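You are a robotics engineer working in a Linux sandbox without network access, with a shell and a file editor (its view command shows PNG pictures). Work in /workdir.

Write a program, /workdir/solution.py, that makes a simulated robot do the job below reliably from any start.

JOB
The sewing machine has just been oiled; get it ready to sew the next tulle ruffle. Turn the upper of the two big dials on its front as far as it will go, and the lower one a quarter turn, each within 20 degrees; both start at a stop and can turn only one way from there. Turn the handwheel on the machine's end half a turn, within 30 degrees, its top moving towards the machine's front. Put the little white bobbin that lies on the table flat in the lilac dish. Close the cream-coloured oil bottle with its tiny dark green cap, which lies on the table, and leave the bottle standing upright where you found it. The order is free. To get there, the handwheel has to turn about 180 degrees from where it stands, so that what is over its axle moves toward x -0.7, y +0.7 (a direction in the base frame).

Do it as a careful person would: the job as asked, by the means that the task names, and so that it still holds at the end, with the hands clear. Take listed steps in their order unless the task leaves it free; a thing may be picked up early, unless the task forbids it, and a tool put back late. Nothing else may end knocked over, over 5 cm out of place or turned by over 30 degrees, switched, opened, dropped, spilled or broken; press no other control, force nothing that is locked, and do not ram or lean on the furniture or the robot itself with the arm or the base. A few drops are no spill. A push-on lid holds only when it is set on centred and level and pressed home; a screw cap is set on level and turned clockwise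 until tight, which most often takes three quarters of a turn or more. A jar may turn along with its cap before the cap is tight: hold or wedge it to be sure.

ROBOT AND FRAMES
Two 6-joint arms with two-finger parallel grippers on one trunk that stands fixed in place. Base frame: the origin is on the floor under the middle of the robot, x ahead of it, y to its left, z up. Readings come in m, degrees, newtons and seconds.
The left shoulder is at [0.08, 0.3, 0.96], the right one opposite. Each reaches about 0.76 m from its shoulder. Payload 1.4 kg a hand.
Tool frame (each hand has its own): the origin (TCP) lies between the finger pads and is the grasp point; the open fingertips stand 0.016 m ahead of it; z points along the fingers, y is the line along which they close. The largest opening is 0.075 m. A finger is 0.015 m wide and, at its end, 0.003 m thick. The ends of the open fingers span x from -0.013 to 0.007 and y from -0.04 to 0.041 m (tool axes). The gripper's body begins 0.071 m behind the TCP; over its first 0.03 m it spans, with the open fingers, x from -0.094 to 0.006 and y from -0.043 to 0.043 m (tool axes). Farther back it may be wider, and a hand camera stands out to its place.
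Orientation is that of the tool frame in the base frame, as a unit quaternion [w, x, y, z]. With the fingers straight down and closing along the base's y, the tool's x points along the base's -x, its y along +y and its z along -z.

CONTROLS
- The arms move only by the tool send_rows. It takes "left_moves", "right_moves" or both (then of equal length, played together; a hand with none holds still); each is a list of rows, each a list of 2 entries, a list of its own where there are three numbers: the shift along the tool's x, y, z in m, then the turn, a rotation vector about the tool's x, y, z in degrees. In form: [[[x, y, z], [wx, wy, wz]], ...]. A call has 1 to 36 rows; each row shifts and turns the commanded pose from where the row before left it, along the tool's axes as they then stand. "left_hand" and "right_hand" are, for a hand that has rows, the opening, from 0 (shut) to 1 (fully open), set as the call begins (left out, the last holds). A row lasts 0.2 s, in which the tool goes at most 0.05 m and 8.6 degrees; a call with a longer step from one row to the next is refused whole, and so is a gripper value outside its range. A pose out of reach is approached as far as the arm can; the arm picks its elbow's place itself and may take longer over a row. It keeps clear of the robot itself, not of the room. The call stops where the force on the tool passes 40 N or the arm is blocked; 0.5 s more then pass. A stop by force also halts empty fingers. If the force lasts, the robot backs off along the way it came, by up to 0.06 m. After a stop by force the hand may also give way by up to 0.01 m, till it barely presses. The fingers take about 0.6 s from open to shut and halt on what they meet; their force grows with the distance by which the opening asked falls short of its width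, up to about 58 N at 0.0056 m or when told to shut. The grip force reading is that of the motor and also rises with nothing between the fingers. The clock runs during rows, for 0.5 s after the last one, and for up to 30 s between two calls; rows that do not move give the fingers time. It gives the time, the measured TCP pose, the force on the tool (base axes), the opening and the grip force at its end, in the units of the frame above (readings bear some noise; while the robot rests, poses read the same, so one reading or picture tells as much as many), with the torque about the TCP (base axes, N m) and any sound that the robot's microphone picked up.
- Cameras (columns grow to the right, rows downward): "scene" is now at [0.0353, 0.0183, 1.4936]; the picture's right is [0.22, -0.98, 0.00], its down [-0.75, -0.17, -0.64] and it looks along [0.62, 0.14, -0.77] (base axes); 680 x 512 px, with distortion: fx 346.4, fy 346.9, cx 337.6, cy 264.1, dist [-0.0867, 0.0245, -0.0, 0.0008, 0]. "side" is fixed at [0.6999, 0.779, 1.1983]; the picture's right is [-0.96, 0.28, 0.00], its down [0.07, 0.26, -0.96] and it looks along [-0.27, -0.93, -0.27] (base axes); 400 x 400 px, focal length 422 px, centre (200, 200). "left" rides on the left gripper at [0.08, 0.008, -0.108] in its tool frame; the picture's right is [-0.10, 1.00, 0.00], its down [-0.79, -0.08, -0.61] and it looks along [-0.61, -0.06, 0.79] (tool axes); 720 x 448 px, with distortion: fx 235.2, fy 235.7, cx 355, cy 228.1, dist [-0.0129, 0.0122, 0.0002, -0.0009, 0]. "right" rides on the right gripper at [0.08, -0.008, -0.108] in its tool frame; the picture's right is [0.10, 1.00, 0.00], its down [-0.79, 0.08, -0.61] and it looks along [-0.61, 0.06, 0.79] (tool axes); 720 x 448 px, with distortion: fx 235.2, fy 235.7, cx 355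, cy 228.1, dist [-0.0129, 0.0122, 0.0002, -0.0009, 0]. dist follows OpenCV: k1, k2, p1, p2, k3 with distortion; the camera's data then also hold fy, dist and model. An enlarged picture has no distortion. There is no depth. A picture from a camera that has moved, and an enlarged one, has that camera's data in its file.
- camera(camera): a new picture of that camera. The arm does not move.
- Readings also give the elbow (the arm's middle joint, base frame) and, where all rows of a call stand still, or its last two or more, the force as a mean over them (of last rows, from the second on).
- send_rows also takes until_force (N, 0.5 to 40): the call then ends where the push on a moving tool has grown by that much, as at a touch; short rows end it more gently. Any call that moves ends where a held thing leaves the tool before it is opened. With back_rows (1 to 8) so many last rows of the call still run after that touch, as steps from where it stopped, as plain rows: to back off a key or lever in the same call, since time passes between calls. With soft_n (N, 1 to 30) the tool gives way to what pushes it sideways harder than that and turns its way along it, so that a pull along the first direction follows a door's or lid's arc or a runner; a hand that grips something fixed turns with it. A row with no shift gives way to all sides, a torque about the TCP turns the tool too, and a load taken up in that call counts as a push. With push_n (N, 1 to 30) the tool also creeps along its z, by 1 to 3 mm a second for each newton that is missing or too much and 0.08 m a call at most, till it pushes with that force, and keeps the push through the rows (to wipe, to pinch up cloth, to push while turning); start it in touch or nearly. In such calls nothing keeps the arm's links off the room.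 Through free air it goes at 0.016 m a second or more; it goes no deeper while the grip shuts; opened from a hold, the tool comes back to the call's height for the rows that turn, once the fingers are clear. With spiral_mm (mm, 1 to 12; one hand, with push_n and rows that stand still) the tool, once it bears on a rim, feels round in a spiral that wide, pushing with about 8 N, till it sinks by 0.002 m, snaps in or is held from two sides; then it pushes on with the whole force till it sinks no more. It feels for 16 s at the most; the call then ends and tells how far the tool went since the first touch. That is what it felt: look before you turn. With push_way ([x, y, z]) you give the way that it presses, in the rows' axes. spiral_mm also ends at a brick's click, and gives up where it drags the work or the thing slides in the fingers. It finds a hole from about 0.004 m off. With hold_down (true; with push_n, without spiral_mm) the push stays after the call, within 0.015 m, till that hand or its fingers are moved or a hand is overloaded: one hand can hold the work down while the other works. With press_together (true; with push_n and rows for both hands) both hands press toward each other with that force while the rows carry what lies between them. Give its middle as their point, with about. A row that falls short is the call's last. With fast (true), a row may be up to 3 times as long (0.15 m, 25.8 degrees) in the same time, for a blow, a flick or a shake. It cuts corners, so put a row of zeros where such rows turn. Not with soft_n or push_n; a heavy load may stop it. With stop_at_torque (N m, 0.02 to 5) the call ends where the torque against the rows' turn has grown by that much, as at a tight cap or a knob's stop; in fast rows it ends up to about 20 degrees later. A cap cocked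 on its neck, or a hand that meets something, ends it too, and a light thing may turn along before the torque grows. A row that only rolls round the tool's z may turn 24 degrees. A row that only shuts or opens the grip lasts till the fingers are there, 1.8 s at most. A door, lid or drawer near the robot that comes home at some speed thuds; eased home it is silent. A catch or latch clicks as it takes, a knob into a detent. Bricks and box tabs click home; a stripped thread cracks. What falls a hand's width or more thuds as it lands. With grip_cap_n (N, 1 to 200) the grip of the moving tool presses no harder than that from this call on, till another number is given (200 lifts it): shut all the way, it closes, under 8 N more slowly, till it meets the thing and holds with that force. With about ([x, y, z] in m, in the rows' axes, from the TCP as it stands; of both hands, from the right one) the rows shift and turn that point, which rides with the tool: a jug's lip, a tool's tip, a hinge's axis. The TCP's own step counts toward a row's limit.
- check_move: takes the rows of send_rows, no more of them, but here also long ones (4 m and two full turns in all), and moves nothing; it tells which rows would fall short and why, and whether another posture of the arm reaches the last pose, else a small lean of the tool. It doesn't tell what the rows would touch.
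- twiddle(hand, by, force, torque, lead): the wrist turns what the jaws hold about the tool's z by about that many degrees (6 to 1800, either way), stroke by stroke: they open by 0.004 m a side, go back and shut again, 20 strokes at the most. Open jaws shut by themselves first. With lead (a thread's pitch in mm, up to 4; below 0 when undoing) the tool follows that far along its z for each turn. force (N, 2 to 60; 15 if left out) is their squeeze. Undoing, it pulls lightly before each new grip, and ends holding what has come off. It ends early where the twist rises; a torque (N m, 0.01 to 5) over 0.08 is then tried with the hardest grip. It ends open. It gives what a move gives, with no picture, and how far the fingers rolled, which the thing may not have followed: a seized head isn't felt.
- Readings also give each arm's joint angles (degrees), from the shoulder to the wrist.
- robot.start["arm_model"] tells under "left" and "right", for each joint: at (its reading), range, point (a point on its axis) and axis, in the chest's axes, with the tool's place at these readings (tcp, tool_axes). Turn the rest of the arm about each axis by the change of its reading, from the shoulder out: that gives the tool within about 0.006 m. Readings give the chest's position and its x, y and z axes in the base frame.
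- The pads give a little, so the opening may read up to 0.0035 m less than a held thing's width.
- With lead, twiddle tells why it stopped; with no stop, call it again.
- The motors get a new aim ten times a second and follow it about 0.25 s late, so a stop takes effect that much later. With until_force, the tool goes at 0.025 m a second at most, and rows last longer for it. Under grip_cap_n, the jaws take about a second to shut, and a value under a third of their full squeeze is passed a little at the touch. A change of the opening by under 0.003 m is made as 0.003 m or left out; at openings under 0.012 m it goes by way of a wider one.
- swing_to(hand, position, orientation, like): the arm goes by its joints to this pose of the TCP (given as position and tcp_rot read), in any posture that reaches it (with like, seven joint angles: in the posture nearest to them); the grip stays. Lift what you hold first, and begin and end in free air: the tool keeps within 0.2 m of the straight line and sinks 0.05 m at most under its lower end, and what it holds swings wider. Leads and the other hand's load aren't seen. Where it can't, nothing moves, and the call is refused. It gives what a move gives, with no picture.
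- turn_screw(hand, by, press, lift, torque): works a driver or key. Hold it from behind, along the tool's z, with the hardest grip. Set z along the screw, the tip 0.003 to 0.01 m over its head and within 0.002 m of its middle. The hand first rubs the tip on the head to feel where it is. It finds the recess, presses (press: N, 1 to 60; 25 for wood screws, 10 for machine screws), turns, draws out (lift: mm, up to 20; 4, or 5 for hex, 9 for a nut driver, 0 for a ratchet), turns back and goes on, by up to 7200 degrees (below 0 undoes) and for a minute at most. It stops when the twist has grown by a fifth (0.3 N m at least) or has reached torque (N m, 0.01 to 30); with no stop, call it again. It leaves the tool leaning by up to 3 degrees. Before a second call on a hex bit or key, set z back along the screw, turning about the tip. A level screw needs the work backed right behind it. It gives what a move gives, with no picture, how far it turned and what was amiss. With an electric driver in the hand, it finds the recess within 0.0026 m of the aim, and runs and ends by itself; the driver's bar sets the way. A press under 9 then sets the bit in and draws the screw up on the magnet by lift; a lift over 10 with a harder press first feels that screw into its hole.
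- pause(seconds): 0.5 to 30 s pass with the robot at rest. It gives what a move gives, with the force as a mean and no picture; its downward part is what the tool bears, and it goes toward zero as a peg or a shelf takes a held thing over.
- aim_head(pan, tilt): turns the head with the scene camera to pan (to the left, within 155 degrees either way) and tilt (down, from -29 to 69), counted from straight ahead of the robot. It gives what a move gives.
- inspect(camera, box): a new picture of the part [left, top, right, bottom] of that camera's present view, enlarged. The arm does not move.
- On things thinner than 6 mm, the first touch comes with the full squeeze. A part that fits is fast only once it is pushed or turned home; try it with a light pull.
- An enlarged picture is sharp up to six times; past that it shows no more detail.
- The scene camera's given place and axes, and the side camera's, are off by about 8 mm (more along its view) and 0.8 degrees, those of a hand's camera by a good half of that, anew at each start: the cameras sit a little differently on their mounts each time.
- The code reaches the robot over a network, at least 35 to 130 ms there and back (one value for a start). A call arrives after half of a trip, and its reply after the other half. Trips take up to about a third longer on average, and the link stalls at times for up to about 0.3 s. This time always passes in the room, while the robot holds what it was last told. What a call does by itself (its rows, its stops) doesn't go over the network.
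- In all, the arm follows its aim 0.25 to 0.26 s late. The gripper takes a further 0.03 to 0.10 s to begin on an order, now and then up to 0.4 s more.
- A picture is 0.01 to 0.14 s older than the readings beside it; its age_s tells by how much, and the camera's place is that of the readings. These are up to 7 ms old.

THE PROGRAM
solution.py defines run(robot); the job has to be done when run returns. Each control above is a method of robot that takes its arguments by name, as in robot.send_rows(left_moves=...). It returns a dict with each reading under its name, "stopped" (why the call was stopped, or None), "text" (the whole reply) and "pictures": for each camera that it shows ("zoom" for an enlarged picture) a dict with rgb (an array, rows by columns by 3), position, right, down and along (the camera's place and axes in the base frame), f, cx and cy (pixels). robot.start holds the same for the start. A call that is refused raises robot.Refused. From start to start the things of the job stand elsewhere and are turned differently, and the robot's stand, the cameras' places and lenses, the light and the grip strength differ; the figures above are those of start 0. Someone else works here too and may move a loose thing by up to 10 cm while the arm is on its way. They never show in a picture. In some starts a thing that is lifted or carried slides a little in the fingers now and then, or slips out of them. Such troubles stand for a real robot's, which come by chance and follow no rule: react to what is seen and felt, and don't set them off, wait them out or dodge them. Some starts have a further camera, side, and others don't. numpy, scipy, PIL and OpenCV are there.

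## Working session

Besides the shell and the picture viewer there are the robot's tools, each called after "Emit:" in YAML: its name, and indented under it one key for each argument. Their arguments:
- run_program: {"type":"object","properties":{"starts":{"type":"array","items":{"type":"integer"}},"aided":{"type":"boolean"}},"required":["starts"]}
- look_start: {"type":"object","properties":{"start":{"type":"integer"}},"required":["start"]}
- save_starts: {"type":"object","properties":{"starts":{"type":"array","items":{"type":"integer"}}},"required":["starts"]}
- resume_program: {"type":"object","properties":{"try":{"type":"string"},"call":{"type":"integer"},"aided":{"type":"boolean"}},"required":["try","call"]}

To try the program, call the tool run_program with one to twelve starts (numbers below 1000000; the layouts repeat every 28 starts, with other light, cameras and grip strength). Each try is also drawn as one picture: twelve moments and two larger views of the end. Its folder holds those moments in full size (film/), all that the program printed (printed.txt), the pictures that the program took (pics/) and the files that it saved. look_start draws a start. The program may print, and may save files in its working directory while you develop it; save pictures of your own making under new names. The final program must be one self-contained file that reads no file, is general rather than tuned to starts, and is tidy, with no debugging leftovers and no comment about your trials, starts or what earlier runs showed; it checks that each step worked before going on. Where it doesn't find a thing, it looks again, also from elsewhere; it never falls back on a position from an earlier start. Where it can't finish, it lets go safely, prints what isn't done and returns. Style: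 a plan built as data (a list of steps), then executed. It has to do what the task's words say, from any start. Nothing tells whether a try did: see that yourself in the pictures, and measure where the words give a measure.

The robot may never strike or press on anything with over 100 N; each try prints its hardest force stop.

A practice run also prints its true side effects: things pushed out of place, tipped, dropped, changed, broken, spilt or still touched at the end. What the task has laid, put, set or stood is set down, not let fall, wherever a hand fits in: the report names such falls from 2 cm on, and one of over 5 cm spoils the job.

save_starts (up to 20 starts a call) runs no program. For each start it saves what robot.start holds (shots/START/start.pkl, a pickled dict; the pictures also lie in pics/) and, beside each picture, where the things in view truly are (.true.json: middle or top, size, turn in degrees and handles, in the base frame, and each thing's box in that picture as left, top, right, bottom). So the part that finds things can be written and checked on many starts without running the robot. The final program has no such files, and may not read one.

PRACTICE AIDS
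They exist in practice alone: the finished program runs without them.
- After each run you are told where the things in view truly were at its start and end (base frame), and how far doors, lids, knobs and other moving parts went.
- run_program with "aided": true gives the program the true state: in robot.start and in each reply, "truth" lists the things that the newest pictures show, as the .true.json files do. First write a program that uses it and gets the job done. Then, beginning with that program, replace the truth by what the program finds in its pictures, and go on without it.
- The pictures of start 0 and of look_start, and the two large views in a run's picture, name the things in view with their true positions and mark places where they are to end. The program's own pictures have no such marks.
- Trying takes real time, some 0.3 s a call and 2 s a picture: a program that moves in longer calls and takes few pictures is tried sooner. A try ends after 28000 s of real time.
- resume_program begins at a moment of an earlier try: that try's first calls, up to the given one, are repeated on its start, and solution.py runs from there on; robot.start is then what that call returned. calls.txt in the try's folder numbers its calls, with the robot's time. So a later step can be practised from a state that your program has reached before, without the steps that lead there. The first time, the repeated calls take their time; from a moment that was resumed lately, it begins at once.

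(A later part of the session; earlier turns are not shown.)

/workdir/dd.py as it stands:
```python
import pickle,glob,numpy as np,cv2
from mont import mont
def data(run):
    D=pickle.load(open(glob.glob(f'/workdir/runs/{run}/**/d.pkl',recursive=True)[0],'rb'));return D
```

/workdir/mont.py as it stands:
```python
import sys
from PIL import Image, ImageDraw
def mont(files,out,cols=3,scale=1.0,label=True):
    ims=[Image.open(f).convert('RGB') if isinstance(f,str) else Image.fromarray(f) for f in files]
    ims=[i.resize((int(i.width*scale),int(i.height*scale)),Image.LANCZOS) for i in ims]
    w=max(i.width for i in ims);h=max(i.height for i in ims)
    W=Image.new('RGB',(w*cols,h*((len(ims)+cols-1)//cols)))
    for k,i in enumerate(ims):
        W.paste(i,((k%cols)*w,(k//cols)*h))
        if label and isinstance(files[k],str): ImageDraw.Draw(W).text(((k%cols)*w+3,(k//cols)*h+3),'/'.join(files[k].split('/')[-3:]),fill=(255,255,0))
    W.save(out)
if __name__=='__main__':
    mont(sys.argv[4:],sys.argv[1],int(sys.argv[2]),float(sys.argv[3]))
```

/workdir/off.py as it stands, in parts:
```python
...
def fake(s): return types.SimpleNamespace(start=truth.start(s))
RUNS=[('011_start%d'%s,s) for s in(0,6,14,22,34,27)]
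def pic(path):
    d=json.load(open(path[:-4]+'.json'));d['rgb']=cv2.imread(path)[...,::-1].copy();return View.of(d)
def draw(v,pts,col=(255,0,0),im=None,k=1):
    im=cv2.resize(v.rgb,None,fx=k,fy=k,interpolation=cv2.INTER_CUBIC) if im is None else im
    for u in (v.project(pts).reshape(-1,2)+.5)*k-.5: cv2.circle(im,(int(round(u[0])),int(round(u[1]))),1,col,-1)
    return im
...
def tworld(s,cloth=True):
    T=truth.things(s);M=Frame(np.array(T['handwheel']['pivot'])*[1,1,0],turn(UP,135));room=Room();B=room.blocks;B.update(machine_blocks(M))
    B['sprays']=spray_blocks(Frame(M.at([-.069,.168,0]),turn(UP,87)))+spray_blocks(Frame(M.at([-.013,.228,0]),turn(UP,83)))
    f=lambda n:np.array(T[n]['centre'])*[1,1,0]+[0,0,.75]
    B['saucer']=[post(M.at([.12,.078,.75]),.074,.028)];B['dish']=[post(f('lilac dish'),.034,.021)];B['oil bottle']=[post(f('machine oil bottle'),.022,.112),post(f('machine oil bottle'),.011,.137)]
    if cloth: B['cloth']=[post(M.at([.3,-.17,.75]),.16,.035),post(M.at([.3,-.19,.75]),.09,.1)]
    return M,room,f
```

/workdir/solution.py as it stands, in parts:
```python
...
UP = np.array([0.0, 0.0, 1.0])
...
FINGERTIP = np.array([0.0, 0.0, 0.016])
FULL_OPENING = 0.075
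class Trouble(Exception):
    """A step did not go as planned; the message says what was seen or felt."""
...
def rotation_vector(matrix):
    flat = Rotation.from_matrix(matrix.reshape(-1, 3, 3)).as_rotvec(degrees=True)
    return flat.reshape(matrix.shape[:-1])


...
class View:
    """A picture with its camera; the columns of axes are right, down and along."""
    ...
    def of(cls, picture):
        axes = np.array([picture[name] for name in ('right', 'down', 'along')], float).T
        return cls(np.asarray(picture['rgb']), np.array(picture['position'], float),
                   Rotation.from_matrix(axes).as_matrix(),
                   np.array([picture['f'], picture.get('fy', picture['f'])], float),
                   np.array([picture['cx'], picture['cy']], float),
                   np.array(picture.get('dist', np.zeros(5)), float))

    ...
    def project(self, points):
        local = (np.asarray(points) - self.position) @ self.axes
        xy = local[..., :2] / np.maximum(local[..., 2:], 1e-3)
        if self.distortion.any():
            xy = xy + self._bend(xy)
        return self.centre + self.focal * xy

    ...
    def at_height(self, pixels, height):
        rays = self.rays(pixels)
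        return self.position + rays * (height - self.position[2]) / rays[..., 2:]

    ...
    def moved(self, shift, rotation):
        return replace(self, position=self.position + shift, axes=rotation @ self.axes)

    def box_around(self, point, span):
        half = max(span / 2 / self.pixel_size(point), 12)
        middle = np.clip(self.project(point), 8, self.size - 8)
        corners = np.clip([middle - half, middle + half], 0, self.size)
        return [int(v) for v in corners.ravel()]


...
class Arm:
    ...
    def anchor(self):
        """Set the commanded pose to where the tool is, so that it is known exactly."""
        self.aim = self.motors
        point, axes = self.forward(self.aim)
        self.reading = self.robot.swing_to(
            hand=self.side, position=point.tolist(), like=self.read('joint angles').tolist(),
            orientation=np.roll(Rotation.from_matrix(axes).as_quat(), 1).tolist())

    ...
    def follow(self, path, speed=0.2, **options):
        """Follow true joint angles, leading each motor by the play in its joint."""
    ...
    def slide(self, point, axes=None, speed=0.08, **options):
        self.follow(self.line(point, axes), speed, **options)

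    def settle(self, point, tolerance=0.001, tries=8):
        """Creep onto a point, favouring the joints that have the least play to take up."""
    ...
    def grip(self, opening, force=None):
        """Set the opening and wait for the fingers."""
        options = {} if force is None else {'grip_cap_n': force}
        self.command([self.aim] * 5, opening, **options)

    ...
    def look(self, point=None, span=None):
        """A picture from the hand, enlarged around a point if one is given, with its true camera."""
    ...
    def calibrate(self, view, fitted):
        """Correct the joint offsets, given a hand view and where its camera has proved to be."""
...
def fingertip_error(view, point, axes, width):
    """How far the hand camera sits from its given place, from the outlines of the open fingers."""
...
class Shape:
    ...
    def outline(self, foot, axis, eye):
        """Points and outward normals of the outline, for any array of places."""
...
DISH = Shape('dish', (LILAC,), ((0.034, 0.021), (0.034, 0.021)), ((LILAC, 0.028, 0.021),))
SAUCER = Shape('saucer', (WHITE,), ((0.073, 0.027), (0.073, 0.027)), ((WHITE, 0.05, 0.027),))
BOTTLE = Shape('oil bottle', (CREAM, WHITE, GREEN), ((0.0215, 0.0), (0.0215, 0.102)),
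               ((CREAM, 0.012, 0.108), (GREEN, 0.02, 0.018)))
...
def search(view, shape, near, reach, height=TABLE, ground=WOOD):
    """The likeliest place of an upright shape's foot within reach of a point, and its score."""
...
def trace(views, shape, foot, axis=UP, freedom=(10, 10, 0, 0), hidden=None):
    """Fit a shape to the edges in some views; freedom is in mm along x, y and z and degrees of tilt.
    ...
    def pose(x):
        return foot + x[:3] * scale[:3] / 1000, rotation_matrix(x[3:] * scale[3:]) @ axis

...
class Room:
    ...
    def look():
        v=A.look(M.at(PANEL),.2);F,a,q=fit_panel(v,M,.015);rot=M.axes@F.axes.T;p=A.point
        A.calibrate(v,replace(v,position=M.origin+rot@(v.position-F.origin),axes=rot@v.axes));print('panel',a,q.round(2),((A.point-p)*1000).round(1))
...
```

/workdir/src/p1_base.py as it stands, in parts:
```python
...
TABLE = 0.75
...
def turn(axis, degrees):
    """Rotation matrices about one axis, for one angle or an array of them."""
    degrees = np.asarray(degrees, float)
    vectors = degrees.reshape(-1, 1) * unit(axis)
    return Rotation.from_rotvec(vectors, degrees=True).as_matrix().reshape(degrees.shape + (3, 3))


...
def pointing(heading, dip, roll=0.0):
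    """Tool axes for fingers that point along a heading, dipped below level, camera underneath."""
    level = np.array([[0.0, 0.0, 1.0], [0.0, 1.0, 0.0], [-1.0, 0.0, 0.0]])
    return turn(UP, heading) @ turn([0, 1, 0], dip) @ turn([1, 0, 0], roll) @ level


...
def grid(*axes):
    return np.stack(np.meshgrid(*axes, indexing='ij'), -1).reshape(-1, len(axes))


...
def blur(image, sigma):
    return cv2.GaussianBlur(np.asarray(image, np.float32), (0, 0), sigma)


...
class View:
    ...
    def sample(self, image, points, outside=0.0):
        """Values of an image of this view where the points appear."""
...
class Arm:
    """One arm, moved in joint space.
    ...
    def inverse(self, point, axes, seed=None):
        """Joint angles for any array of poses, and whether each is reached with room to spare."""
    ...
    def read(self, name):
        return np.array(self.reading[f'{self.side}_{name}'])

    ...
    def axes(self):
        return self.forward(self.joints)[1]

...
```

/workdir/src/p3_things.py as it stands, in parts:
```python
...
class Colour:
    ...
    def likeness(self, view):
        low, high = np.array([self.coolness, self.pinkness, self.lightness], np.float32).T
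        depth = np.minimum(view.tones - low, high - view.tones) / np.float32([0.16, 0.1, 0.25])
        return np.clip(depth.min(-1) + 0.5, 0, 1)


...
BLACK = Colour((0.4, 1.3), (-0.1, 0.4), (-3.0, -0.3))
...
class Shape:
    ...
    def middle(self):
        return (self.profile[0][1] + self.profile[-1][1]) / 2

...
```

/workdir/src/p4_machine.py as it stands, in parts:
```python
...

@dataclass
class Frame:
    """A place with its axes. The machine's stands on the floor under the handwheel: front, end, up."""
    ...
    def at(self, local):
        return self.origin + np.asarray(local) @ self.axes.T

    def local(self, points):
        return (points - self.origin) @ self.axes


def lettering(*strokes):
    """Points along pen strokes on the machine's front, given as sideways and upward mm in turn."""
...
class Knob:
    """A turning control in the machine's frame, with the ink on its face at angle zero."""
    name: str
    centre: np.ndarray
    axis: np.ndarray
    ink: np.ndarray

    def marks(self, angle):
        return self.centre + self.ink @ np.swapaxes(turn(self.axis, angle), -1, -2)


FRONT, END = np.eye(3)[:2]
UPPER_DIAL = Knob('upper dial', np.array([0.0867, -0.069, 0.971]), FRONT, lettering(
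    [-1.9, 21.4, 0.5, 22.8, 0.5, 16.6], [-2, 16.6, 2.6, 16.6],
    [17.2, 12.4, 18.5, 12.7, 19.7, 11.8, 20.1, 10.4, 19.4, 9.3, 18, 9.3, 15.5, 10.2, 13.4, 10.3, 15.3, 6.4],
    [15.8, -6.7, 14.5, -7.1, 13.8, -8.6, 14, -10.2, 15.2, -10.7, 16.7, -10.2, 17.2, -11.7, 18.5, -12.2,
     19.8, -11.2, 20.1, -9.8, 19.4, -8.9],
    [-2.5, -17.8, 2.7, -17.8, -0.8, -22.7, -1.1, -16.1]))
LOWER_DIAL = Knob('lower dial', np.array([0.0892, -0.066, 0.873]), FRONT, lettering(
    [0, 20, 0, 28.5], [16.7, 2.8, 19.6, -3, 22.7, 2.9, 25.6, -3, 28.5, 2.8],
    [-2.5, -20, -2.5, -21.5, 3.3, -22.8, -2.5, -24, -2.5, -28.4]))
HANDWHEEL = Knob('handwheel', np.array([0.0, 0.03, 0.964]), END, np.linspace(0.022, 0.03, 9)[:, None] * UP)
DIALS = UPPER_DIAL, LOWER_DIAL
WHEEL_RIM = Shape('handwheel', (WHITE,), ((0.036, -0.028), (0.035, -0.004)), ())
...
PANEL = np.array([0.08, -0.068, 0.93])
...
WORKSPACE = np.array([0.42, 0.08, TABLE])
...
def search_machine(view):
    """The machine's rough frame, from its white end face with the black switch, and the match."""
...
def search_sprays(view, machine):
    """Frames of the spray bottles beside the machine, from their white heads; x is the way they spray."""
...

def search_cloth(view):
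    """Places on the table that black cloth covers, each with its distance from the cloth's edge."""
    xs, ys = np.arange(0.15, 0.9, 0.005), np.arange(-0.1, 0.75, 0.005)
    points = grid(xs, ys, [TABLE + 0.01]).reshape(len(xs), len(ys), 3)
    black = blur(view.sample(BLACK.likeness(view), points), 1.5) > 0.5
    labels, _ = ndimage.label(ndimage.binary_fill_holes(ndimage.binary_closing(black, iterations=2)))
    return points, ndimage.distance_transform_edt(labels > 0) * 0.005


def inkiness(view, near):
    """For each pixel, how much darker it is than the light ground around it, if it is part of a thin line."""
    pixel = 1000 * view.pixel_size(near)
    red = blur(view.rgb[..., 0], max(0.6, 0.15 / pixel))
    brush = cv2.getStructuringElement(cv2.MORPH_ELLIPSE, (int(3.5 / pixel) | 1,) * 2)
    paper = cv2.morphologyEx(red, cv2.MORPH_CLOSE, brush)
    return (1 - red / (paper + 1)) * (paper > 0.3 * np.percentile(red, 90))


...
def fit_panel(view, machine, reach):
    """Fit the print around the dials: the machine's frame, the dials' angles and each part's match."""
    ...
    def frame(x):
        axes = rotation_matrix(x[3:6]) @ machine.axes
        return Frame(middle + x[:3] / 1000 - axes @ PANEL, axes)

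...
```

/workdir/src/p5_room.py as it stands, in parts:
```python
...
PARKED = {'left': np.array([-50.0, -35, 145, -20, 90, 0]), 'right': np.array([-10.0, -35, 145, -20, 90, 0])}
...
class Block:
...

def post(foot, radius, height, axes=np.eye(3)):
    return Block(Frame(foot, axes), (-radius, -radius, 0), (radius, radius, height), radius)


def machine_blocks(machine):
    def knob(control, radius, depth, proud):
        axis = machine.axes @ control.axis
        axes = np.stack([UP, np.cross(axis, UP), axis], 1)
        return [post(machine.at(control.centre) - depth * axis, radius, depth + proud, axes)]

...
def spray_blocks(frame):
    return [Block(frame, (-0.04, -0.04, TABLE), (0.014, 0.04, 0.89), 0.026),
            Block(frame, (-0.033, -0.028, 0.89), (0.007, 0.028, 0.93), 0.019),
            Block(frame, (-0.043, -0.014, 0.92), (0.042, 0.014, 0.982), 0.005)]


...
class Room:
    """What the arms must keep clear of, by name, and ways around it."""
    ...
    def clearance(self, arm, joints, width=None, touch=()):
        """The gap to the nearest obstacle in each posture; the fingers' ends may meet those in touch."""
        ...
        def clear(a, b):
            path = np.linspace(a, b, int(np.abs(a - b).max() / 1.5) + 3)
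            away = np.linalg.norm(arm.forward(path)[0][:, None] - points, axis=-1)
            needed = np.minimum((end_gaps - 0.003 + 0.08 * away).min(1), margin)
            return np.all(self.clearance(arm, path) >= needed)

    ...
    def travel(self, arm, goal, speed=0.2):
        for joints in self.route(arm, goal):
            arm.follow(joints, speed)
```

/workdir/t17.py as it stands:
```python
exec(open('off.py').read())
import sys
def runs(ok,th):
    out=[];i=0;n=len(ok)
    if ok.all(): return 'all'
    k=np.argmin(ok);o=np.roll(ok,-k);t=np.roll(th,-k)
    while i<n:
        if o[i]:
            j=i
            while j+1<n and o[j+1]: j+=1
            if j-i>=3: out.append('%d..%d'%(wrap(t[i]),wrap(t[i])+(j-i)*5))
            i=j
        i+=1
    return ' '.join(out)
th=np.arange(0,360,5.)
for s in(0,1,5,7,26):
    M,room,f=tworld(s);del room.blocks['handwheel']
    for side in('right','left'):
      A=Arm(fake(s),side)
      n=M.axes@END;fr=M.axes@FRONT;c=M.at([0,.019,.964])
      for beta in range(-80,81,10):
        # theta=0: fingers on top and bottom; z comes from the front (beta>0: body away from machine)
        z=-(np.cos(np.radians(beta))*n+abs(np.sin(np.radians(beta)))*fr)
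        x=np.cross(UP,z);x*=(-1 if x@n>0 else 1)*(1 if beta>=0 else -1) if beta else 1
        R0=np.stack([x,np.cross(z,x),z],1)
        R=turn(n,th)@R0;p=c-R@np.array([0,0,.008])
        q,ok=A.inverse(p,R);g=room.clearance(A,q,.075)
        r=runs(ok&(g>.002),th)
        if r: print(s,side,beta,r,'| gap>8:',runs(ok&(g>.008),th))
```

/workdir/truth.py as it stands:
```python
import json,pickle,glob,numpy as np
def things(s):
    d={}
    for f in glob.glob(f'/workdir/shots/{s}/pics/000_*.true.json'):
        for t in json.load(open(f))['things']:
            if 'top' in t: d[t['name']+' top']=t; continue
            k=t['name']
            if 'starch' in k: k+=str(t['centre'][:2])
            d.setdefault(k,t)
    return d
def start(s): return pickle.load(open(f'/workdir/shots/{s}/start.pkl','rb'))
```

View /tmp/m.png

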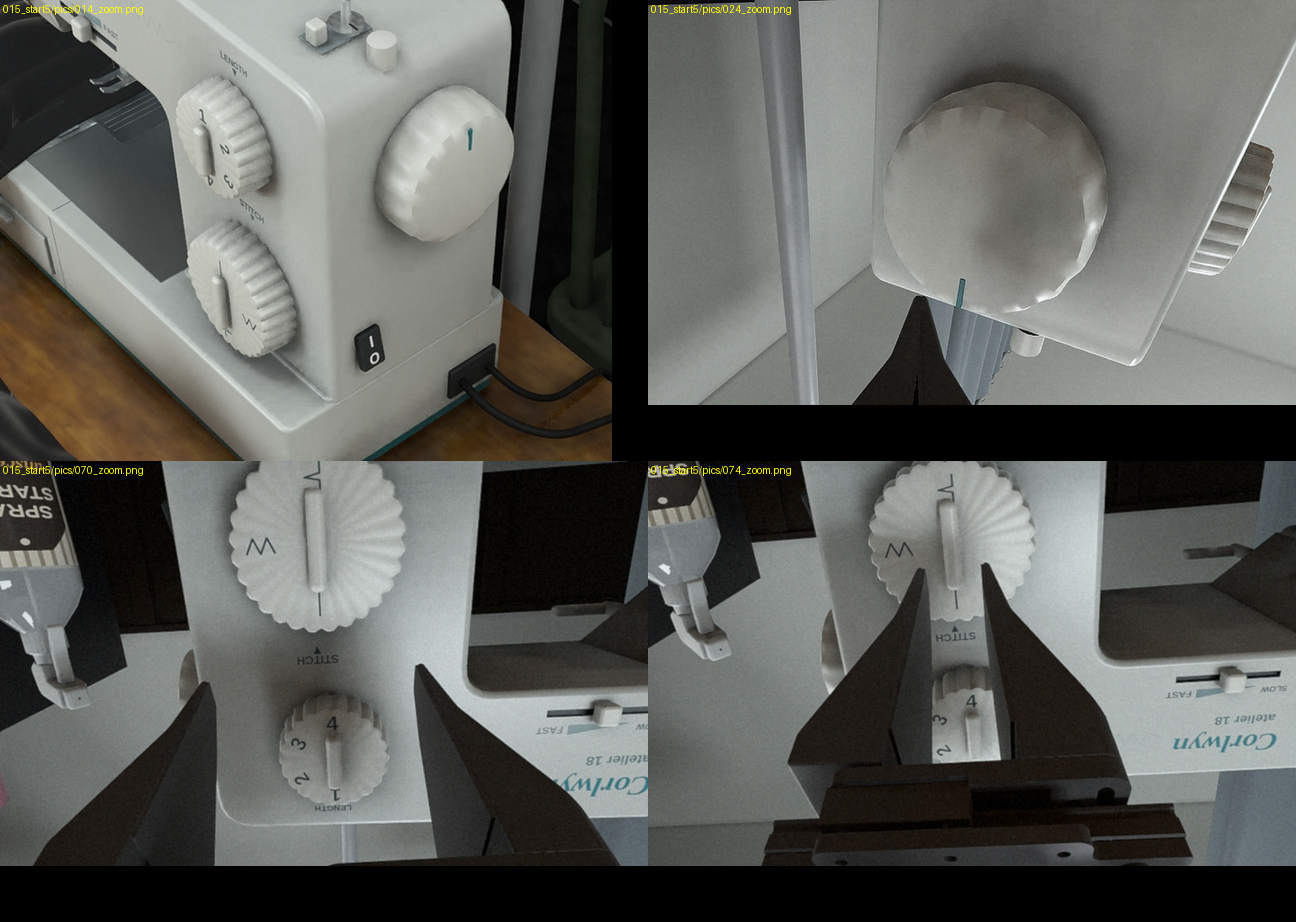

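```bash
cd /workdir; cat > t18.py <<'E'
exec(open('t17.py').read().split('for s in')[0])
for s in(0,5,26):
  for K,w,sink in((LOWER_DIAL,.02,0),(UPPER_DIAL,.075,.01)):
    M,room,f=tworld(s);del room.blocks[K.name]
    for side in('right','left'):
      A=Arm(fake(s),side)
      n=M.axes@FRONT;c=M.at(K.centre)
      for beta in range(-50,51,10):
        R0=pointing(-45,beta,0)
        corner=np.array([.006 if beta>0 else -.008 if beta else 0,0,.016]) if K is LOWER_DIAL else np.array([0,0,.012])
        R=turn(n,th)@R0;p=c-sink*n-R@corner
        q,ok=A.inverse(p,R);g=room.clearance(A,q,w)
        r=runs(ok&(g>.002),th)
        if r: print(s,K.name,side,beta,r,'| gap>8:',runs(ok&(g>.008),th))
E
python t18.py
```

```text
0 lower dial left -50 70..115 | gap>8: 70..115
0 lower dial left -40 70..115 | gap>8: 70..115
0 lower dial left -30 65..120 | gap>8: 70..120
0 lower dial left -20 65..115 | gap>8: 65..115
0 lower dial left -10 40..115 -110..-90 | gap>8: 45..65 -110..-90
0 lower dial left 0 -110..-85 | gap>8: -110..-90
0 lower dial left 10 -115..-85 -20..15 | gap>8: -115..-90 -15..15
0 lower dial left 20 -115..-5 | gap>8: -110..-75 -20..-5
0 lower dial left 30 -110..-25 | gap>8: -110..-25
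0 lower dial left 40 -105..-40 | gap>8: -100..-40
0 lower dial left 50 -100..-60 | gap>8: -95..-60
0 upper dial left -50 40..115 | gap>8: 
0 upper dial left -40 30..115 | gap>8: 
0 upper dial left -30 15..120 | gap>8: 
0 upper dial left -20 -105..115 | gap>8: 
0 upper dial left -10 -110..115 | gap>8: 
0 upper dial left 0 -110..20 | gap>8: 
0 upper dial left 10 -115..-10 | gap>8: 
0 upper dial left 20 -115..-30 | gap>8: 
0 upper dial left 30 -110..-45 | gap>8: 
0 upper dial left 40 -105..-60 | gap>8: 
5 lower dial right 40 -100..-65 | gap>8: -100..-65
5 lower dial right 50 -100..-60 | gap>8: -95..-60
5 lower dial left -50 85..115 | gap>8: 85..115
5 lower dial left -40 85..115 | gap>8: 85..115
5 lower dial left -30 80..120 | gap>8: 80..120
5 lower dial left -20 65..120 | gap>8: 65..120
5 lower dial left -10 40..115 -110..-90 | gap>8: 45..65 -110..-90
5 lower dial left 0 45..70 -110..-90 | gap>8: 50..65 -110..-90
5 lower dial left 10 -110..-85 -20..75 | gap>8: -110..-90 -15..70
5 lower dial left 20 -100..-55 -45..80 | gap>8: -100..-80 -20..75
5 lower dial left 30 -100..55 | gap>8: -100..55
5 lower dial left 40 -100..-35 | gap>8: -100..-40
5 lower dial left 50 -100..-50 | gap>8: -95..-55
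5 upper dial right 40 -105..-75 | gap>8: 
5 upper dial left -50 70..115 | gap>8: 
5 upper dial left -40 65..120 | gap>8: 
5 upper dial left -30 55..120 -95..-70 | gap>8: 
5 upper dial left -20 15..120 -105..-40 | gap>8: 
5 upper dial left -10 -110..115 | gap>8: 
5 upper dial left 0 -110..115 | gap>8: 
5 upper dial left 10 -115..110 | gap>8: 
5 upper dial left 20 -115..100 | gap>8: 
5 upper dial left 30 -110..25 | gap>8: 
5 upper dial left 40 -105..-5 | gap>8: 
5 upper dial left 50 -75..-25 | gap>8: 
26 lower dial right -50 75..120 | gap>8: 75..120
26 lower dial right 30 -105..-55 | gap>8: -100..-55
26 lower dial right 40 -100..-50 | gap>8: -100..-50
26 lower dial right 50 -100..-50 | gap>8: -95..-55
26 lower dial left -50 95..115 | gap>8: 95..115
26 lower dial left -40 100..115 | gap>8: 100..115
26 lower dial left -30 100..120 | gap>8: 100..120
26 lower dial left -20 95..120 | gap>8: 95..120
26 lower dial left -10 85..115 -110..-90 | gap>8: -110..-90
26 lower dial left 0 45..70 | gap>8: 50..65
26 lower dial left 10 -25..75 | gap>8: -15..70
26 lower dial left 20 -80..80 | gap>8: -25..75
26 lower dial left 30 -85..75 | gap>8: -85..75
26 lower dial left 40 40..65 -85..-35 | gap>8: 45..65 -85..-40
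26 lower dial left 50 -90..-50 | gap>8: -90..-55
26 upper dial right -50 70..110 | gap>8: 
26 upper dial right 30 -110..-65 | gap>8: 
26 upper dial right 40 -105..-55 | gap>8: 
26 upper dial right 50 -75..-55 | gap>8: 
26 upper dial left -50 80..115 | gap>8: 
26 upper dial left -40 80..115 | gap>8: 
26 upper dial left -30 70..120 -95..-80 | gap>8: 
26 upper dial left -20 55..120 -105..-70 | gap>8: 
26 upper dial left -10 -110..115 | gap>8: 
26 upper dial left 0 -110..115 | gap>8: 
26 upper dial left 10 -115..110 | gap>8: 
26 upper dial left 20 -110..100 | gap>8: 
26 upper dial left 30 -105..80 | gap>8: 
26 upper dial left 40 -100..40 | gap>8: 
26 upper dial left 50 -75..-25 | gap>8: 
```

```bash
cd /workdir; python mont.py /tmp/m.png 2 0.9 runs/015_start5/pics/068_left.png runs/015_start5/pics/000_side.png runs/015_start5/pics/012_scene.png runs/015_start5/pics/082_scene.png
```

```text
(no output)
```

View /tmp/m.png

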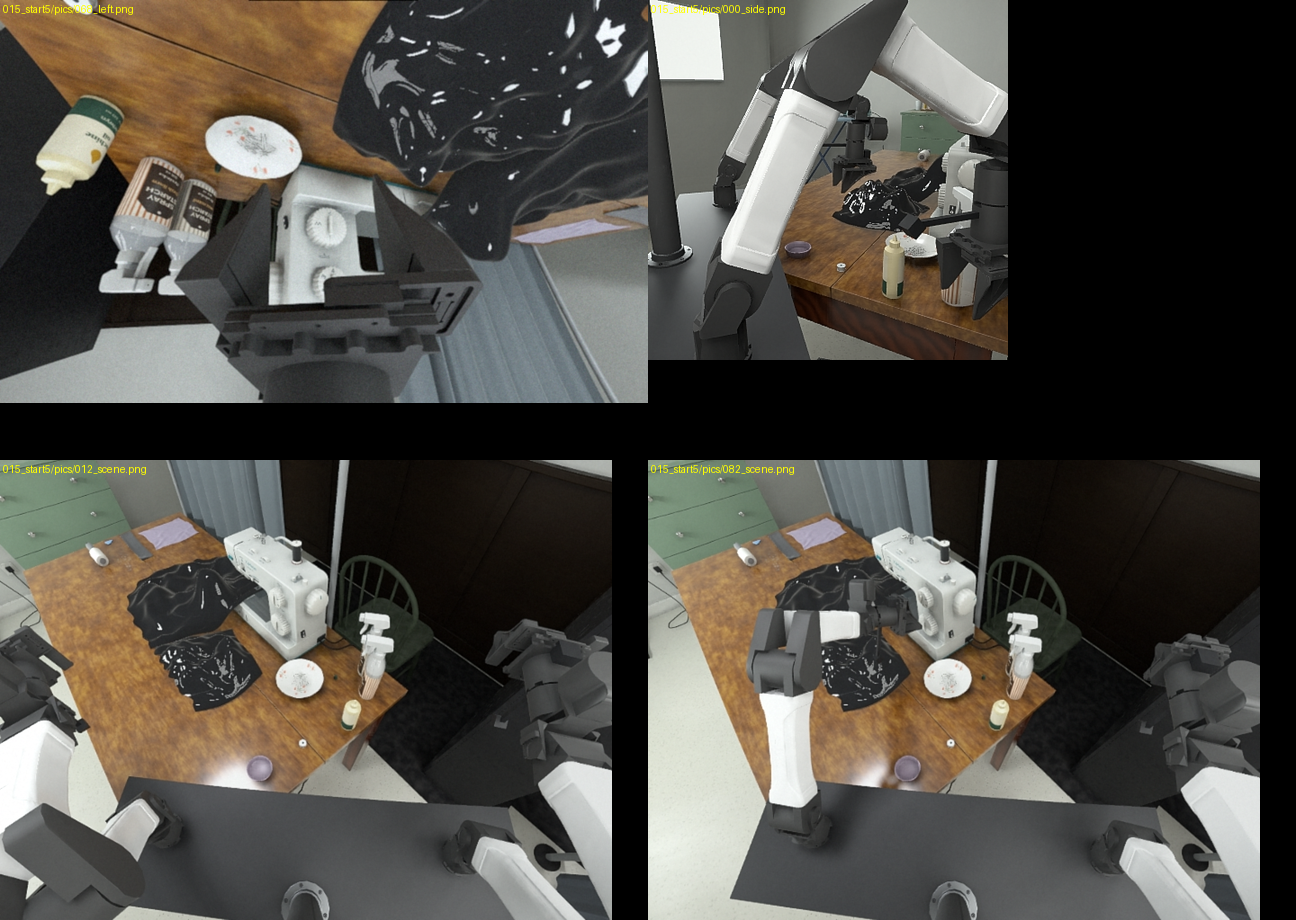

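```bash
cd /workdir; python - <<'E'
import truth
print({(k,tuple(t['shut_open']),t['now']) for s in range(40) for k,t in truth.things(s).items() if 'shut_open' in t and 'starch' not in k})
import re
p=open('src/p4_machine.py').read()
a=p.index('def search_cloth');b=p.index('def inkiness')
p=p[:a]+p[b:]
p=p.replace('''    """A turning control in the machine's frame, with the ink on its face at angle zero."""
    name: str
    centre: np.ndarray
    axis: np.ndarray
    ink: np.ndarray
''','''    """A turning control in the machine's frame, with the ink on its face at angle zero.

    The fingers take it across a width, that deep behind its face: by its rib if the width is small, else by its rim.
    """
    name: str
    centre: np.ndarray
    axis: np.ndarray
    width: float
    depth: float
    ink: np.ndarray

    @property
    def ribbed(self):
        return self.width < 0.01
''')
p=p.replace("0.971]), FRONT, lettering(","0.971]), FRONT, 0.058, 0.012, lettering(").replace("0.873]), FRONT, lettering(","0.873]), FRONT, 0.007, 0.0015, lettering(").replace("0.964]), END, np","0.964]), END, 0.071, 0.021, np")
open('src/p4_machine.py','w').write(p)
p=open('src/p5_room.py').read()
p=p.replace('''def post(foot''','''class Heap:
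    """The black cloth in front of the machine, taken to rise from its edge towards its middle."""

    def __init__(self, view, machine):
        self.corner, self.pitch = np.array([0.0, -0.3]), 0.005
        points = grid(*(start + self.pitch * np.arange(220) for start in self.corner), [TABLE + 0.01]).reshape(220, 220, 3)
        front, end, _ = np.moveaxis(machine.local(points), -1, 0)
        black = (blur(view.sample(BLACK.likeness(view), points), 1.5) > 0.4) & (front > 0.1) & (end < 0.05) & (points[..., 0] > 0.2)
        cloth = ndimage.binary_opening(ndimage.binary_fill_holes(ndimage.binary_closing(black, iterations=3)), iterations=3)
        self.inside = self.pitch * (ndimage.distance_transform_edt(cloth) - ndimage.distance_transform_edt(~cloth))

    def distance(self, points):
        cells = np.moveaxis((points[..., :2] - self.corner) / self.pitch, -1, 0)
        inside = ndimage.map_coordinates(self.inside, cells, order=1, mode='nearest')
        above = points[..., 2] - TABLE - np.clip(0.025 + 0.6 * inside, 0.025, 0.105)
        return np.where(inside > 0, above, np.hypot(inside, np.maximum(above, 0)))


def post(foot''')
open('src/p5_room.py','w').write(p)
E
cat > t19.py <<'E'
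exec(open('off.py').read())
from mont import mont
ims=[]
for r,s in RUNS[:5]+[('015_start5',5)]:
    v=pic(sorted(glob.glob(f'runs/{r}/pics/0*_scene.png'))[1]);M,_=search_machine(v);H=Heap(v,M)
    P=grid(*(a+H.pitch*np.arange(220) for a in H.corner),[.76])
    im=draw(v,P[np.abs(H.inside.ravel())<.006]);im=draw(v,P[np.abs(H.inside.ravel()-.1)<.003],(0,255,0),im);ims.append(im[40:380,:450])
mont(ims,'/tmp/m.png',3,1)
E
python t19.py
```

```text
{('stitch length dial', (0.0, 180.0), 0.0), ('winder shaft', (0.0, 360.0), -0.0), ('stitch pattern dial', (0.0, 180.0), 0.0), ('bobbin winder', (0.0, 0.008), 0.0), ('speed slider', (0.022, 0.044), 0.022), ('power switch', (-14.0, 14.0), 14.0), ('handwheel', (0.0, 360.0), 0.0)}
```

View /tmp/m.png

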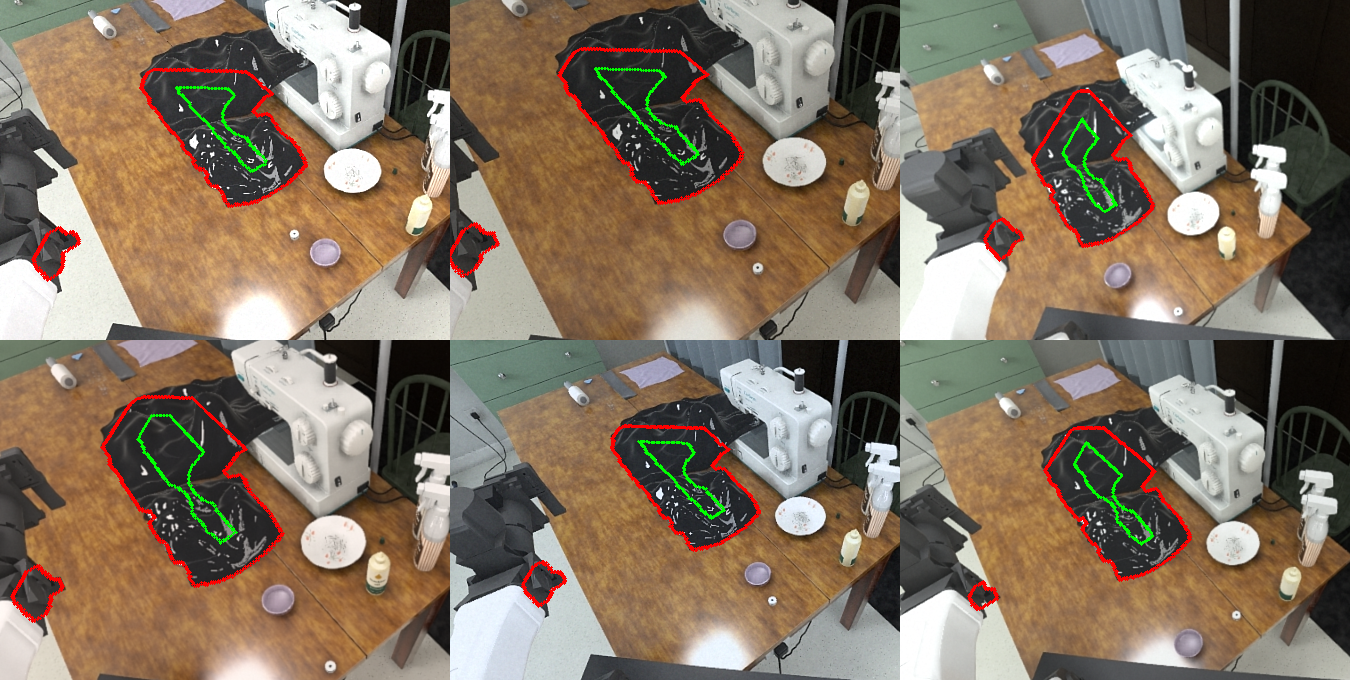

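```bash
cd /workdir; python - <<'E'
p=open('src/p5_room.py').read()
p=p.replace('''        cloth = ndimage.binary_opening(ndimage.binary_fill_holes(ndimage.binary_closing(black, iterations=3)), iterations=3)
''','''        labels, _ = ndimage.label(ndimage.binary_fill_holes(ndimage.binary_closing(black, iterations=3)))
        cloth = labels == np.bincount(labels.ravel(), minlength=2)[1:].argmax() + 1
''')
open('src/p5_room.py','w').write(p)
p=open('src/p4_machine.py').read()
p=p.replace("0.007, 0.0015, lettering","0.007, 0.004, lettering")
open('src/p4_machine.py','w').write(p)
E
cat > src/p6_bench.py <<'E'


# ---------------------------------------------------------------- the workbench

class Bench:
    """The robot and what it has seen of the table. The head camera's view of the table is the common frame."""

    def __init__(self, robot):
        self.robot, self.room = robot, Room()
        self.arms = [Arm(robot, side) for side in PARKED]
        self.wide = self.reference = self.machine = None
        self.places, self.registered = {}, set()

    def glance(self, point=None, span=None):
        """A picture from the head, enlarged around a point if one is given."""
        if point is None:
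            return View.of(self.robot.camera(camera='scene')['pictures']['scene'])
        return View.of(self.robot.inspect(camera='scene', box=self.wide.box_around(point, span))['pictures']['zoom'])

    def park(self):
        for arm in self.arms:
            if np.abs(arm.joints - PARKED[arm.side]).max() > 10:
                self.room.travel(arm, PARKED[arm.side])

    def reachable(self, arm, points, axes, margin=0.015, width=None, touch=()):
        """Postures for an array of poses, and which of them are reached and clear."""
        joints, reached = arm.inverse(points, axes)
        return joints, reached & (self.room.clearance(arm, joints, width, touch) > margin)

    def visit(self, arm, points, axes):
        """Go to the first of some poses that is reached and clear."""
        joints, usable = self.reachable(arm, points, axes)
        if not usable.any():
            raise Trouble(f'the {arm.side} arm has no room to work')
        self.room.travel(arm, joints.reshape(-1, 6)[usable.argmax()])

    def register(self, arm):
        """Calibrate an arm on the table's grain, unless that has been done."""
        for point, heading, dip in WOOD_VIEWS[arm.side]:
            if arm.side not in self.registered:
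                self.visit(arm, point, pointing(heading, dip))
                view = arm.look()
                fitted = register(view, self.reference)
                if fitted:
                    arm.calibrate(view, fitted)
                    self.registered.add(arm.side)
        if arm.side not in self.registered:
            raise Trouble(f'the {arm.side} camera does not recognise the table')


WOOD_VIEWS = {'left': [((0.42, 0.15, 0.95), -20, 60), ((0.36, 0.25, 0.95), 0, 60), ((0.46, 0.1, 0.97), -40, 70)],
              'right': [((0.42, 0.08, 0.95), 40, 60), ((0.36, 0.15, 0.95), 60, 60), ((0.46, 0.0, 0.97), 20, 70)]}


def survey(bench):
    """Clear the view, then measure the machine and everything that stands around it."""
    for arm in bench.arms:
        arm.anchor()
        arm.slide(arm.point + 0.08 * UP, speed=0.2)
        arm.follow(PARKED[arm.side])
        error = fingertip_error(arm.look(arm.point + arm.axes @ FINGERTIP, 0.11), arm.point, arm.axes, arm.width)
        if error is not None:
            arm.mount_error = error
    bench.robot.aim_head(pan=5, tilt=58)
    bench.wide = bench.glance()
    bench.reference = bench.glance(WORKSPACE, 0.55)
    rough, _ = search_machine(bench.wide)
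    view = bench.glance(rough.at([0.05, -0.03, 0.92]), 0.24)
    fitted, _, matches = fit_panel(view, rough, 0.012)
    axes = turn(UP, np.degrees(np.arctan2(fitted.axes[1, 0], fitted.axes[0, 0])))
    bench.machine = Frame(view.at_height(view.project(fitted.at(PANEL)), PANEL[2]) - axes @ PANEL, axes)
    blocks = bench.room.blocks
    blocks.update(machine_blocks(bench.machine))
    blocks['sprays'] = [block for frame in search_sprays(bench.wide, bench.machine) for block in spray_blocks(frame)]
    blocks['cloth'] = [Heap(bench.wide, bench.machine)]
    for shape, posts in ((SAUCER, [(0.074, 0.028)]), (DISH, [(0.034, 0.021)]), (BOTTLE, [(0.022, 0.112), (0.011, 0.137)])):
        foot, _ = search(bench.wide, shape, WORKSPACE, 0.45)
        foot = bench.places[shape.name] = trace([bench.glance(foot + shape.middle * UP, 0.2)], shape, foot)[0]
        blocks[shape.name] = [post(foot, *size) for size in posts]
E
cat > src/p7_knobs.py <<'E'


# ---------------------------------------------------------------- turning the knobs

STANDOFF = 0.035


def plan_stroke(bench, arm, knob, angle, wanted):
    """The best single stroke on a knob that stands at an angle: its worth, its degrees and its first pose."""
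    axis, centre = bench.machine.axes @ knob.axis, bench.machine.at(knob.centre)
    across, pad = np.cross(UP, axis), FINGERTIP / (1 if knob.ribbed else 2)
    slants = np.arange(-30, 31, 5) if knob.ribbed else np.arange(-70, 71, 10)
    square = np.stack([np.cross(axis, across), across, -axis], 1)
    axes = turn(axis, angle + np.sign(wanted) * np.arange(0, 360, 5)) @ (turn(across, slants) @ square)[:, None]
    sinks = knob.depth - (FINGERTIP - pad)[2] * np.cos(np.radians(slants)) - 0.007 * np.abs(np.sin(np.radians(slants)))
    points = centre - sinks[:, None, None] * axis - axes @ pad
    width = min(knob.width + 0.017, FULL_OPENING)
    free = bench.reachable(arm, points, axes, 0.007, width, (knob.name, 'machine'))[1]
    free &= bench.reachable(arm, points - STANDOFF * axes[..., 2], axes, 0.007, width, (knob.name,))[1]
    steps = int(np.ceil(abs(wanted) / 5))
    lengths = np.minimum(5 * (np.cumprod([np.roll(free, -k, 1) for k in range(steps + 1)], 0).sum(0) - 1), abs(wanted))
    if knob.ribbed:
        lengths[:, np.arange(72) % 36 > 0] = 0
    worth = np.where(lengths > 0, np.minimum(lengths, 100) + 100 - 0.5 * np.abs(slants)[:, None], 0)
    best = np.unravel_index(worth.argmax(), worth.shape)
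    return worth[best], np.sign(wanted) * lengths[best], points[best], axes[best]


def sight_panel(bench, arm):
    """Calibrate an arm on the print around the dials."""
    machine = bench.machine
    arm.grip(FULL_OPENING)
    bench.visit(arm, machine.at(PANEL + [0.07, 0.0, 0.005]), np.array([pointing(-45, dip) for dip in (15, 25, 35)]))
    for reach in (0.025, 0.008, 0.008):
        view = arm.look(machine.at(PANEL), 0.2)
        seen, _, matches = fit_panel(view, machine, reach)
        rotation = machine.axes @ seen.axes.T
        shift = machine.origin + rotation @ (view.position - seen.origin) - view.position
        print('panel', matches.round(2), (shift * 1000).round(1), rotation_vector(rotation).round(1))
        if matches.min() > 0.7:
            arm.calibrate(view, view.moved(shift, rotation))
            if np.linalg.norm(shift) < 0.004:
                return
    raise Trouble('the print around the dials is not recognised')


def sight_wheel(bench, arm):
    """Calibrate an arm on the handwheel's outline."""
    centre, axis = bench.machine.at(HANDWHEEL.centre), bench.machine.axes @ HANDWHEEL.axis
    view = arm.look(centre - 0.015 * axis, 0.13)
    seen, _, share = trace([view], WHEEL_RIM, centre, axis, (6, 6, 6, 0))
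    print('wheel', ((seen - centre) @ bench.machine.axes * 1000).round(1), share)
    arm.calibrate(view, view.moved(centre - seen, np.eye(3)))


def stroke(bench, arm, knob, degrees, point, axes):
    """Take hold of a knob, turn it and let go; returns how far the hand has turned."""
    axis, centre = bench.machine.axes @ knob.axis, bench.machine.at(knob.centre)
    opening, outside = min(knob.width + 0.017, FULL_OPENING), point - STANDOFF * axes[:, 2]
    arm.grip(opening)
    bench.room.travel(arm, arm.inverse(outside, axes)[0])
    if knob is HANDWHEEL:
        sight_wheel(bench, arm)
    arm.settle(point - 0.6 * STANDOFF * axes[:, 2])
    arm.slide(point, axes, 0.03)
    print(' in', ((arm.point - point) @ axes * 1000).round(1), arm.read('wrist_force'), truth_now(arm, *KN))
    arm.grip(0, 25)
    print(' grip', arm.width, ((arm.point - point) @ axes * 1000).round(1), arm.read('wrist_force'))
    held, facing = arm.point, arm.axes
    centre = centre + facing[:, 1] * ((held - centre) @ facing[:, 1])
    turns = turn(axis, np.linspace(0, degrees, int(abs(degrees) / 5) + 2)[1:])
    arm.follow(arm.inverse(centre + turns @ (held - centre), turns @ facing, arm.joints)[0], 0.1)
    turned = rotation_vector(arm.axes @ facing.T) @ axis
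    print(' turned', degrees, turned.round(1), arm.width, arm.read('wrist_force'), arm.read('wrist_torque'), truth_now(arm, *KN))
    arm.grip(opening)
    arm.slide(arm.point - STANDOFF * arm.axes[:, 2])
    return turned


def turn_knob(bench, knob, goal):
    angle = 0.0
    arm = max(bench.arms, key=lambda arm: plan_stroke(bench, arm, knob, angle, goal - angle)[0])
    bench.register(arm)
    if knob in DIALS:
        sight_panel(bench, arm)
    while abs(goal - angle) > 4:
        worth, *plan = plan_stroke(bench, arm, knob, angle, goal - angle)
        print(knob.name, arm.side, worth, plan[0], plan[2][:, 2], plan[2][:, 0])
        if not worth:
            raise Trouble(f'no hand can take the {knob.name}')
        angle += stroke(bench, arm, knob, *plan)
    arm.grip(FULL_OPENING)
    bench.park()
E
sed -i 's/^@dataclass\nclass Knob/X/' src/p4_machine.py; python - <<'E'
p=open('/workdir/src/p4_machine.py').read()
p=p.replace("@dataclass\nclass Knob","@dataclass(eq=False)\nclass Knob");open('/workdir/src/p4_machine.py','w').write(p)
E
cat > src/x_util.py <<'E'
np.set_printoptions(precision=4,suppress=True,linewidth=200)
KN=('stitch length dial','stitch pattern dial','handwheel')
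def truth_now(A,*names):
    T=A.robot.camera(camera='scene').get('truth',[])
    return [(t['name'][-12:],t.get('now',t.get('centre')))+((t['tilt'],) if 'tilt' in t else ()) for t in T if t['name'] in names and 'top' not in t]
E
cat > e9.py <<'E'
def run(robot):
    b=Bench(robot);survey(b)
    for k,g in((HANDWHEEL,180),(LOWER_DIAL,90),(UPPER_DIAL,180)):
        try: turn_knob(b,k,g)
        except Trouble as e:
            print('TROUBLE',e)
            for A in b.arms:
                if np.abs(A.joints-PARKED[A.side]).max()>10: A.grip(.075);A.slide(A.point-.04*A.axes[:,2])
            b.park()
E
cat > mk.sh <<'E'
cd /workdir; cat src/p[1-9]*.py src/x_util.py $1 > solution.py; python -m py_compile solution.py
E
sh mk.sh e9.py
cat >> off.py <<'E'
def tbench(s):
    b=Bench(fake(s));b.machine,b.room,f=tworld(s,False)
    v=View.of(truth.start(s)['pictures']['scene'])
    global _H
    if '_H' not in globals():
        v=pic(sorted(glob.glob('runs/011_start0/pics/0*_scene.png'))[1]);M0=search_machine(v)[0];_H=(Heap(v,M0),M0)
    import copy;H=copy.copy(_H[0]);H.corner=H.corner+(b.machine.origin-_H[1].origin)[:2];b.room.blocks['cloth']=[H]
    return b,f
E
cat > t20.py <<'E'
exec(open('off.py').read())
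for s in(0,1,5,7,26):
    b,f=tbench(s)
    for k,g in((HANDWHEEL,180),(LOWER_DIAL,90),(UPPER_DIAL,180)):
        t=time.time();A=max(b.arms,key=lambda arm:plan_stroke(b,arm,k,0,g)[0]);a=0;o=[]
        while g-a>4:
            w,d,p,R=plan_stroke(b,A,k,a,g-a);n=b.machine.axes@k.axis
            o.append((int(d),int(np.degrees(np.arccos(np.clip(-R[:,2]@n,-1,1))).round())))
            if not w:break
            a+=d
        print(s,k.name,A.side,o,round(time.time()-t,1))
E
python t20.py
```

```text
0 handwheel right [(35, 50), (35, 50), (35, 50), (35, 50), (35, 50), (5, 40)] 2.4
0 lower dial left [(-5, 30)] 0.8
0 upper dial left [(135, 0), (45, 0)] 1.2
1 handwheel left [(75, 50), (75, 50), (30, 50)] 1.5
1 lower dial left [(60, 20), (30, 5)] 1.0
1 upper dial left [(180, 0)] 0.9
5 handwheel left [(70, 50), (70, 50), (40, 50)] 1.5
5 lower dial left [(80, 25), (10, 0)] 1.0
5 upper dial left [(180, 0)] 0.9
7 handwheel left [(75, 50), (75, 50), (30, 50)] 1.5
7 lower dial left [(80, 20), (10, 5)] 1.1
7 upper dial left [(180, 0)] 0.9
26 handwheel right [(90, 50), (90, 50)] 1.2
26 lower dial left [(80, 20), (5, 15), (-5, 30)] 1.3
26 upper dial left [(180, 0)] 0.9
```

```bash
cd /workdir; cat > t21.py <<'E'
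exec(open('off.py').read())
for s in(0,26):
  b,f=tbench(s);A=b.arms[0];knob=LOWER_DIAL
  axis,centre=b.machine.axes@knob.axis,b.machine.at(knob.centre);across=np.cross(UP,axis);square=np.stack([np.cross(axis,across),across,-axis],1)
  for g in(-8,0,8):
    print('start',s,'gamma',g,' theta -180..95')
    for be in range(-30,31,10):
        R=turn(axis,np.arange(-180,96,5))@turn(across,be)@square@turn([1,0,0],g);P=centre-R@FINGERTIP
        row=np.array(['.']*len(R))
        for back in(0,.025):
            q,ok=A.inverse(P-back*R[...,2],R)
            for name,bl in b.room.blocks.items():
                r=Room();r.blocks={name:bl};row[r.clearance(A,q,.024,('machine',knob.name))<.007]=name[0]
            m=q;row[~ok]='R';row[~ok&(m[:,2]<30.1)]='3';row[~ok&((m[:,4]<14.1)|(m[:,4]>165.9))]='5';row[~ok&(np.abs(m[:,5])>116)]='6';row[~ok&(np.abs(m[:,3])>np.abs(A.limits[3]).min()-3.1)]='4'
        r=''.join(row);print('%4d'%be,r[:18],r[18:36],r[36:])
print(A.limits)
E
python t21.py
```

```text
start 0 gamma -8  theta -180..95
 -30 cccccccsssss...... .......66666666666 66666666666666633333
 -20 ccccccttsss....... .......R6666666666 6466466666666Rcccccc
 -10 ccccccc........... .......R6666666666 6644666666666ccccccc
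   0 cccccc..........33 33333cc66666666666 666666666666cccc....
  10 cccc....333R33333R RRR333666666666666 666666666666ccc.....
  20 ...333333333333333 333333666666666666 666666666666ccss....
  30 333333333333333333 333336666666666664 666666666666Rsss....
start 0 gamma 0  theta -180..95
 -30 333cccccccccss.... .......66666666666 66666466666666663333
 -20 ccccccccttsss..... .......66666666666 666666666666666....c
 -10 cccccccccc........ ....cc666666666666 66666666666666......
   0 ccccccccc...33333c cccccc666666666666 6666666666666R......
  10 cccccccc3333333333 333336666666666666 6666666666666.......
  20 333333RRRRRRRRRRRR RRRR66666666666666 6666666666666s......
  30 333333333333333333 333666666666664446 6666666666666ss.....
start 0 gamma 8  theta -180..95
 -30 33333333cccccccc.. ......R66666666666 66666666666666666633
 -20 333cccccccccccccc. cccccc666666666666 66666666666666666...
 -10 cccccccccccccccccc ccccc6666666666666 666666666666666R....
   0 ccccccccccc3333333 33cc66666666666666 66666666666666R.....
  10 ccccc3333333333333 333666666666666666 6666666666666R......
  20 3333RRRRRRRR333333 336666666666666666 6666666666666.......
  30 333RRRRRRRRRRRRRRR R36666666666644466 6666666666666.......
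start 26 gamma -8  theta -180..95
 -30 44444444444444444. .......R6666666666 66666666666666654444
 -20 4444444444444444.. ........6666666666 6666666666666R444444
 -10 44444444444....... .......R6666666666 66666666644444444444
   0 cccccc............ .....cc66666666666 44444444444444444444
  10 cccc.............. ....ccR66664444444 44444444444444444444
  20 .................. ...cc6644444444444 44444444444444444444
  30 .................. 555564444444444444 44RR4444444444444444
start 26 gamma 0  theta -180..95
 -30 444444444444444444 444....66666666666 66666666666666666554
 -20 444444444444444444 444....66666666666 666666666666666R...4
 -10 444444444444444444 44..cc666666666666 66666666666666..4444
   0 ccccccccc........c cccccc644444444444 44444444444444444444
  10 cccccccc.........c cccc44444444444444 44444444444444444444
  20 .................c ccc444444444444444 44444444444444444444
  30 ...............555 554444444444666446 44444444444444444444
start 26 gamma 8  theta -180..95
 -30 444444444444444444 444444R66666666666 66666666666666666665
 -20 444444444444444444 444444444666666666 66666666666666666R..
 -10 444444444444444444 444444444444446666 6666666666666666....
   0 cccccc444444444444 444444444444444444 44444444444666R.....
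  10 ccccccccccccccc444 444444444444444444 4444444444444444....
  20 cccccccccccc.cccc4 444444444444444444 44444444444444444...
  30 ............555554 444444444444444444 44444444444444444...
[[-148.  173.]
 [ -88.  118.]
 [   2.  175.]
 [ -88.   88.]
 [   2.  178.]
 [-118.  118.]]
```

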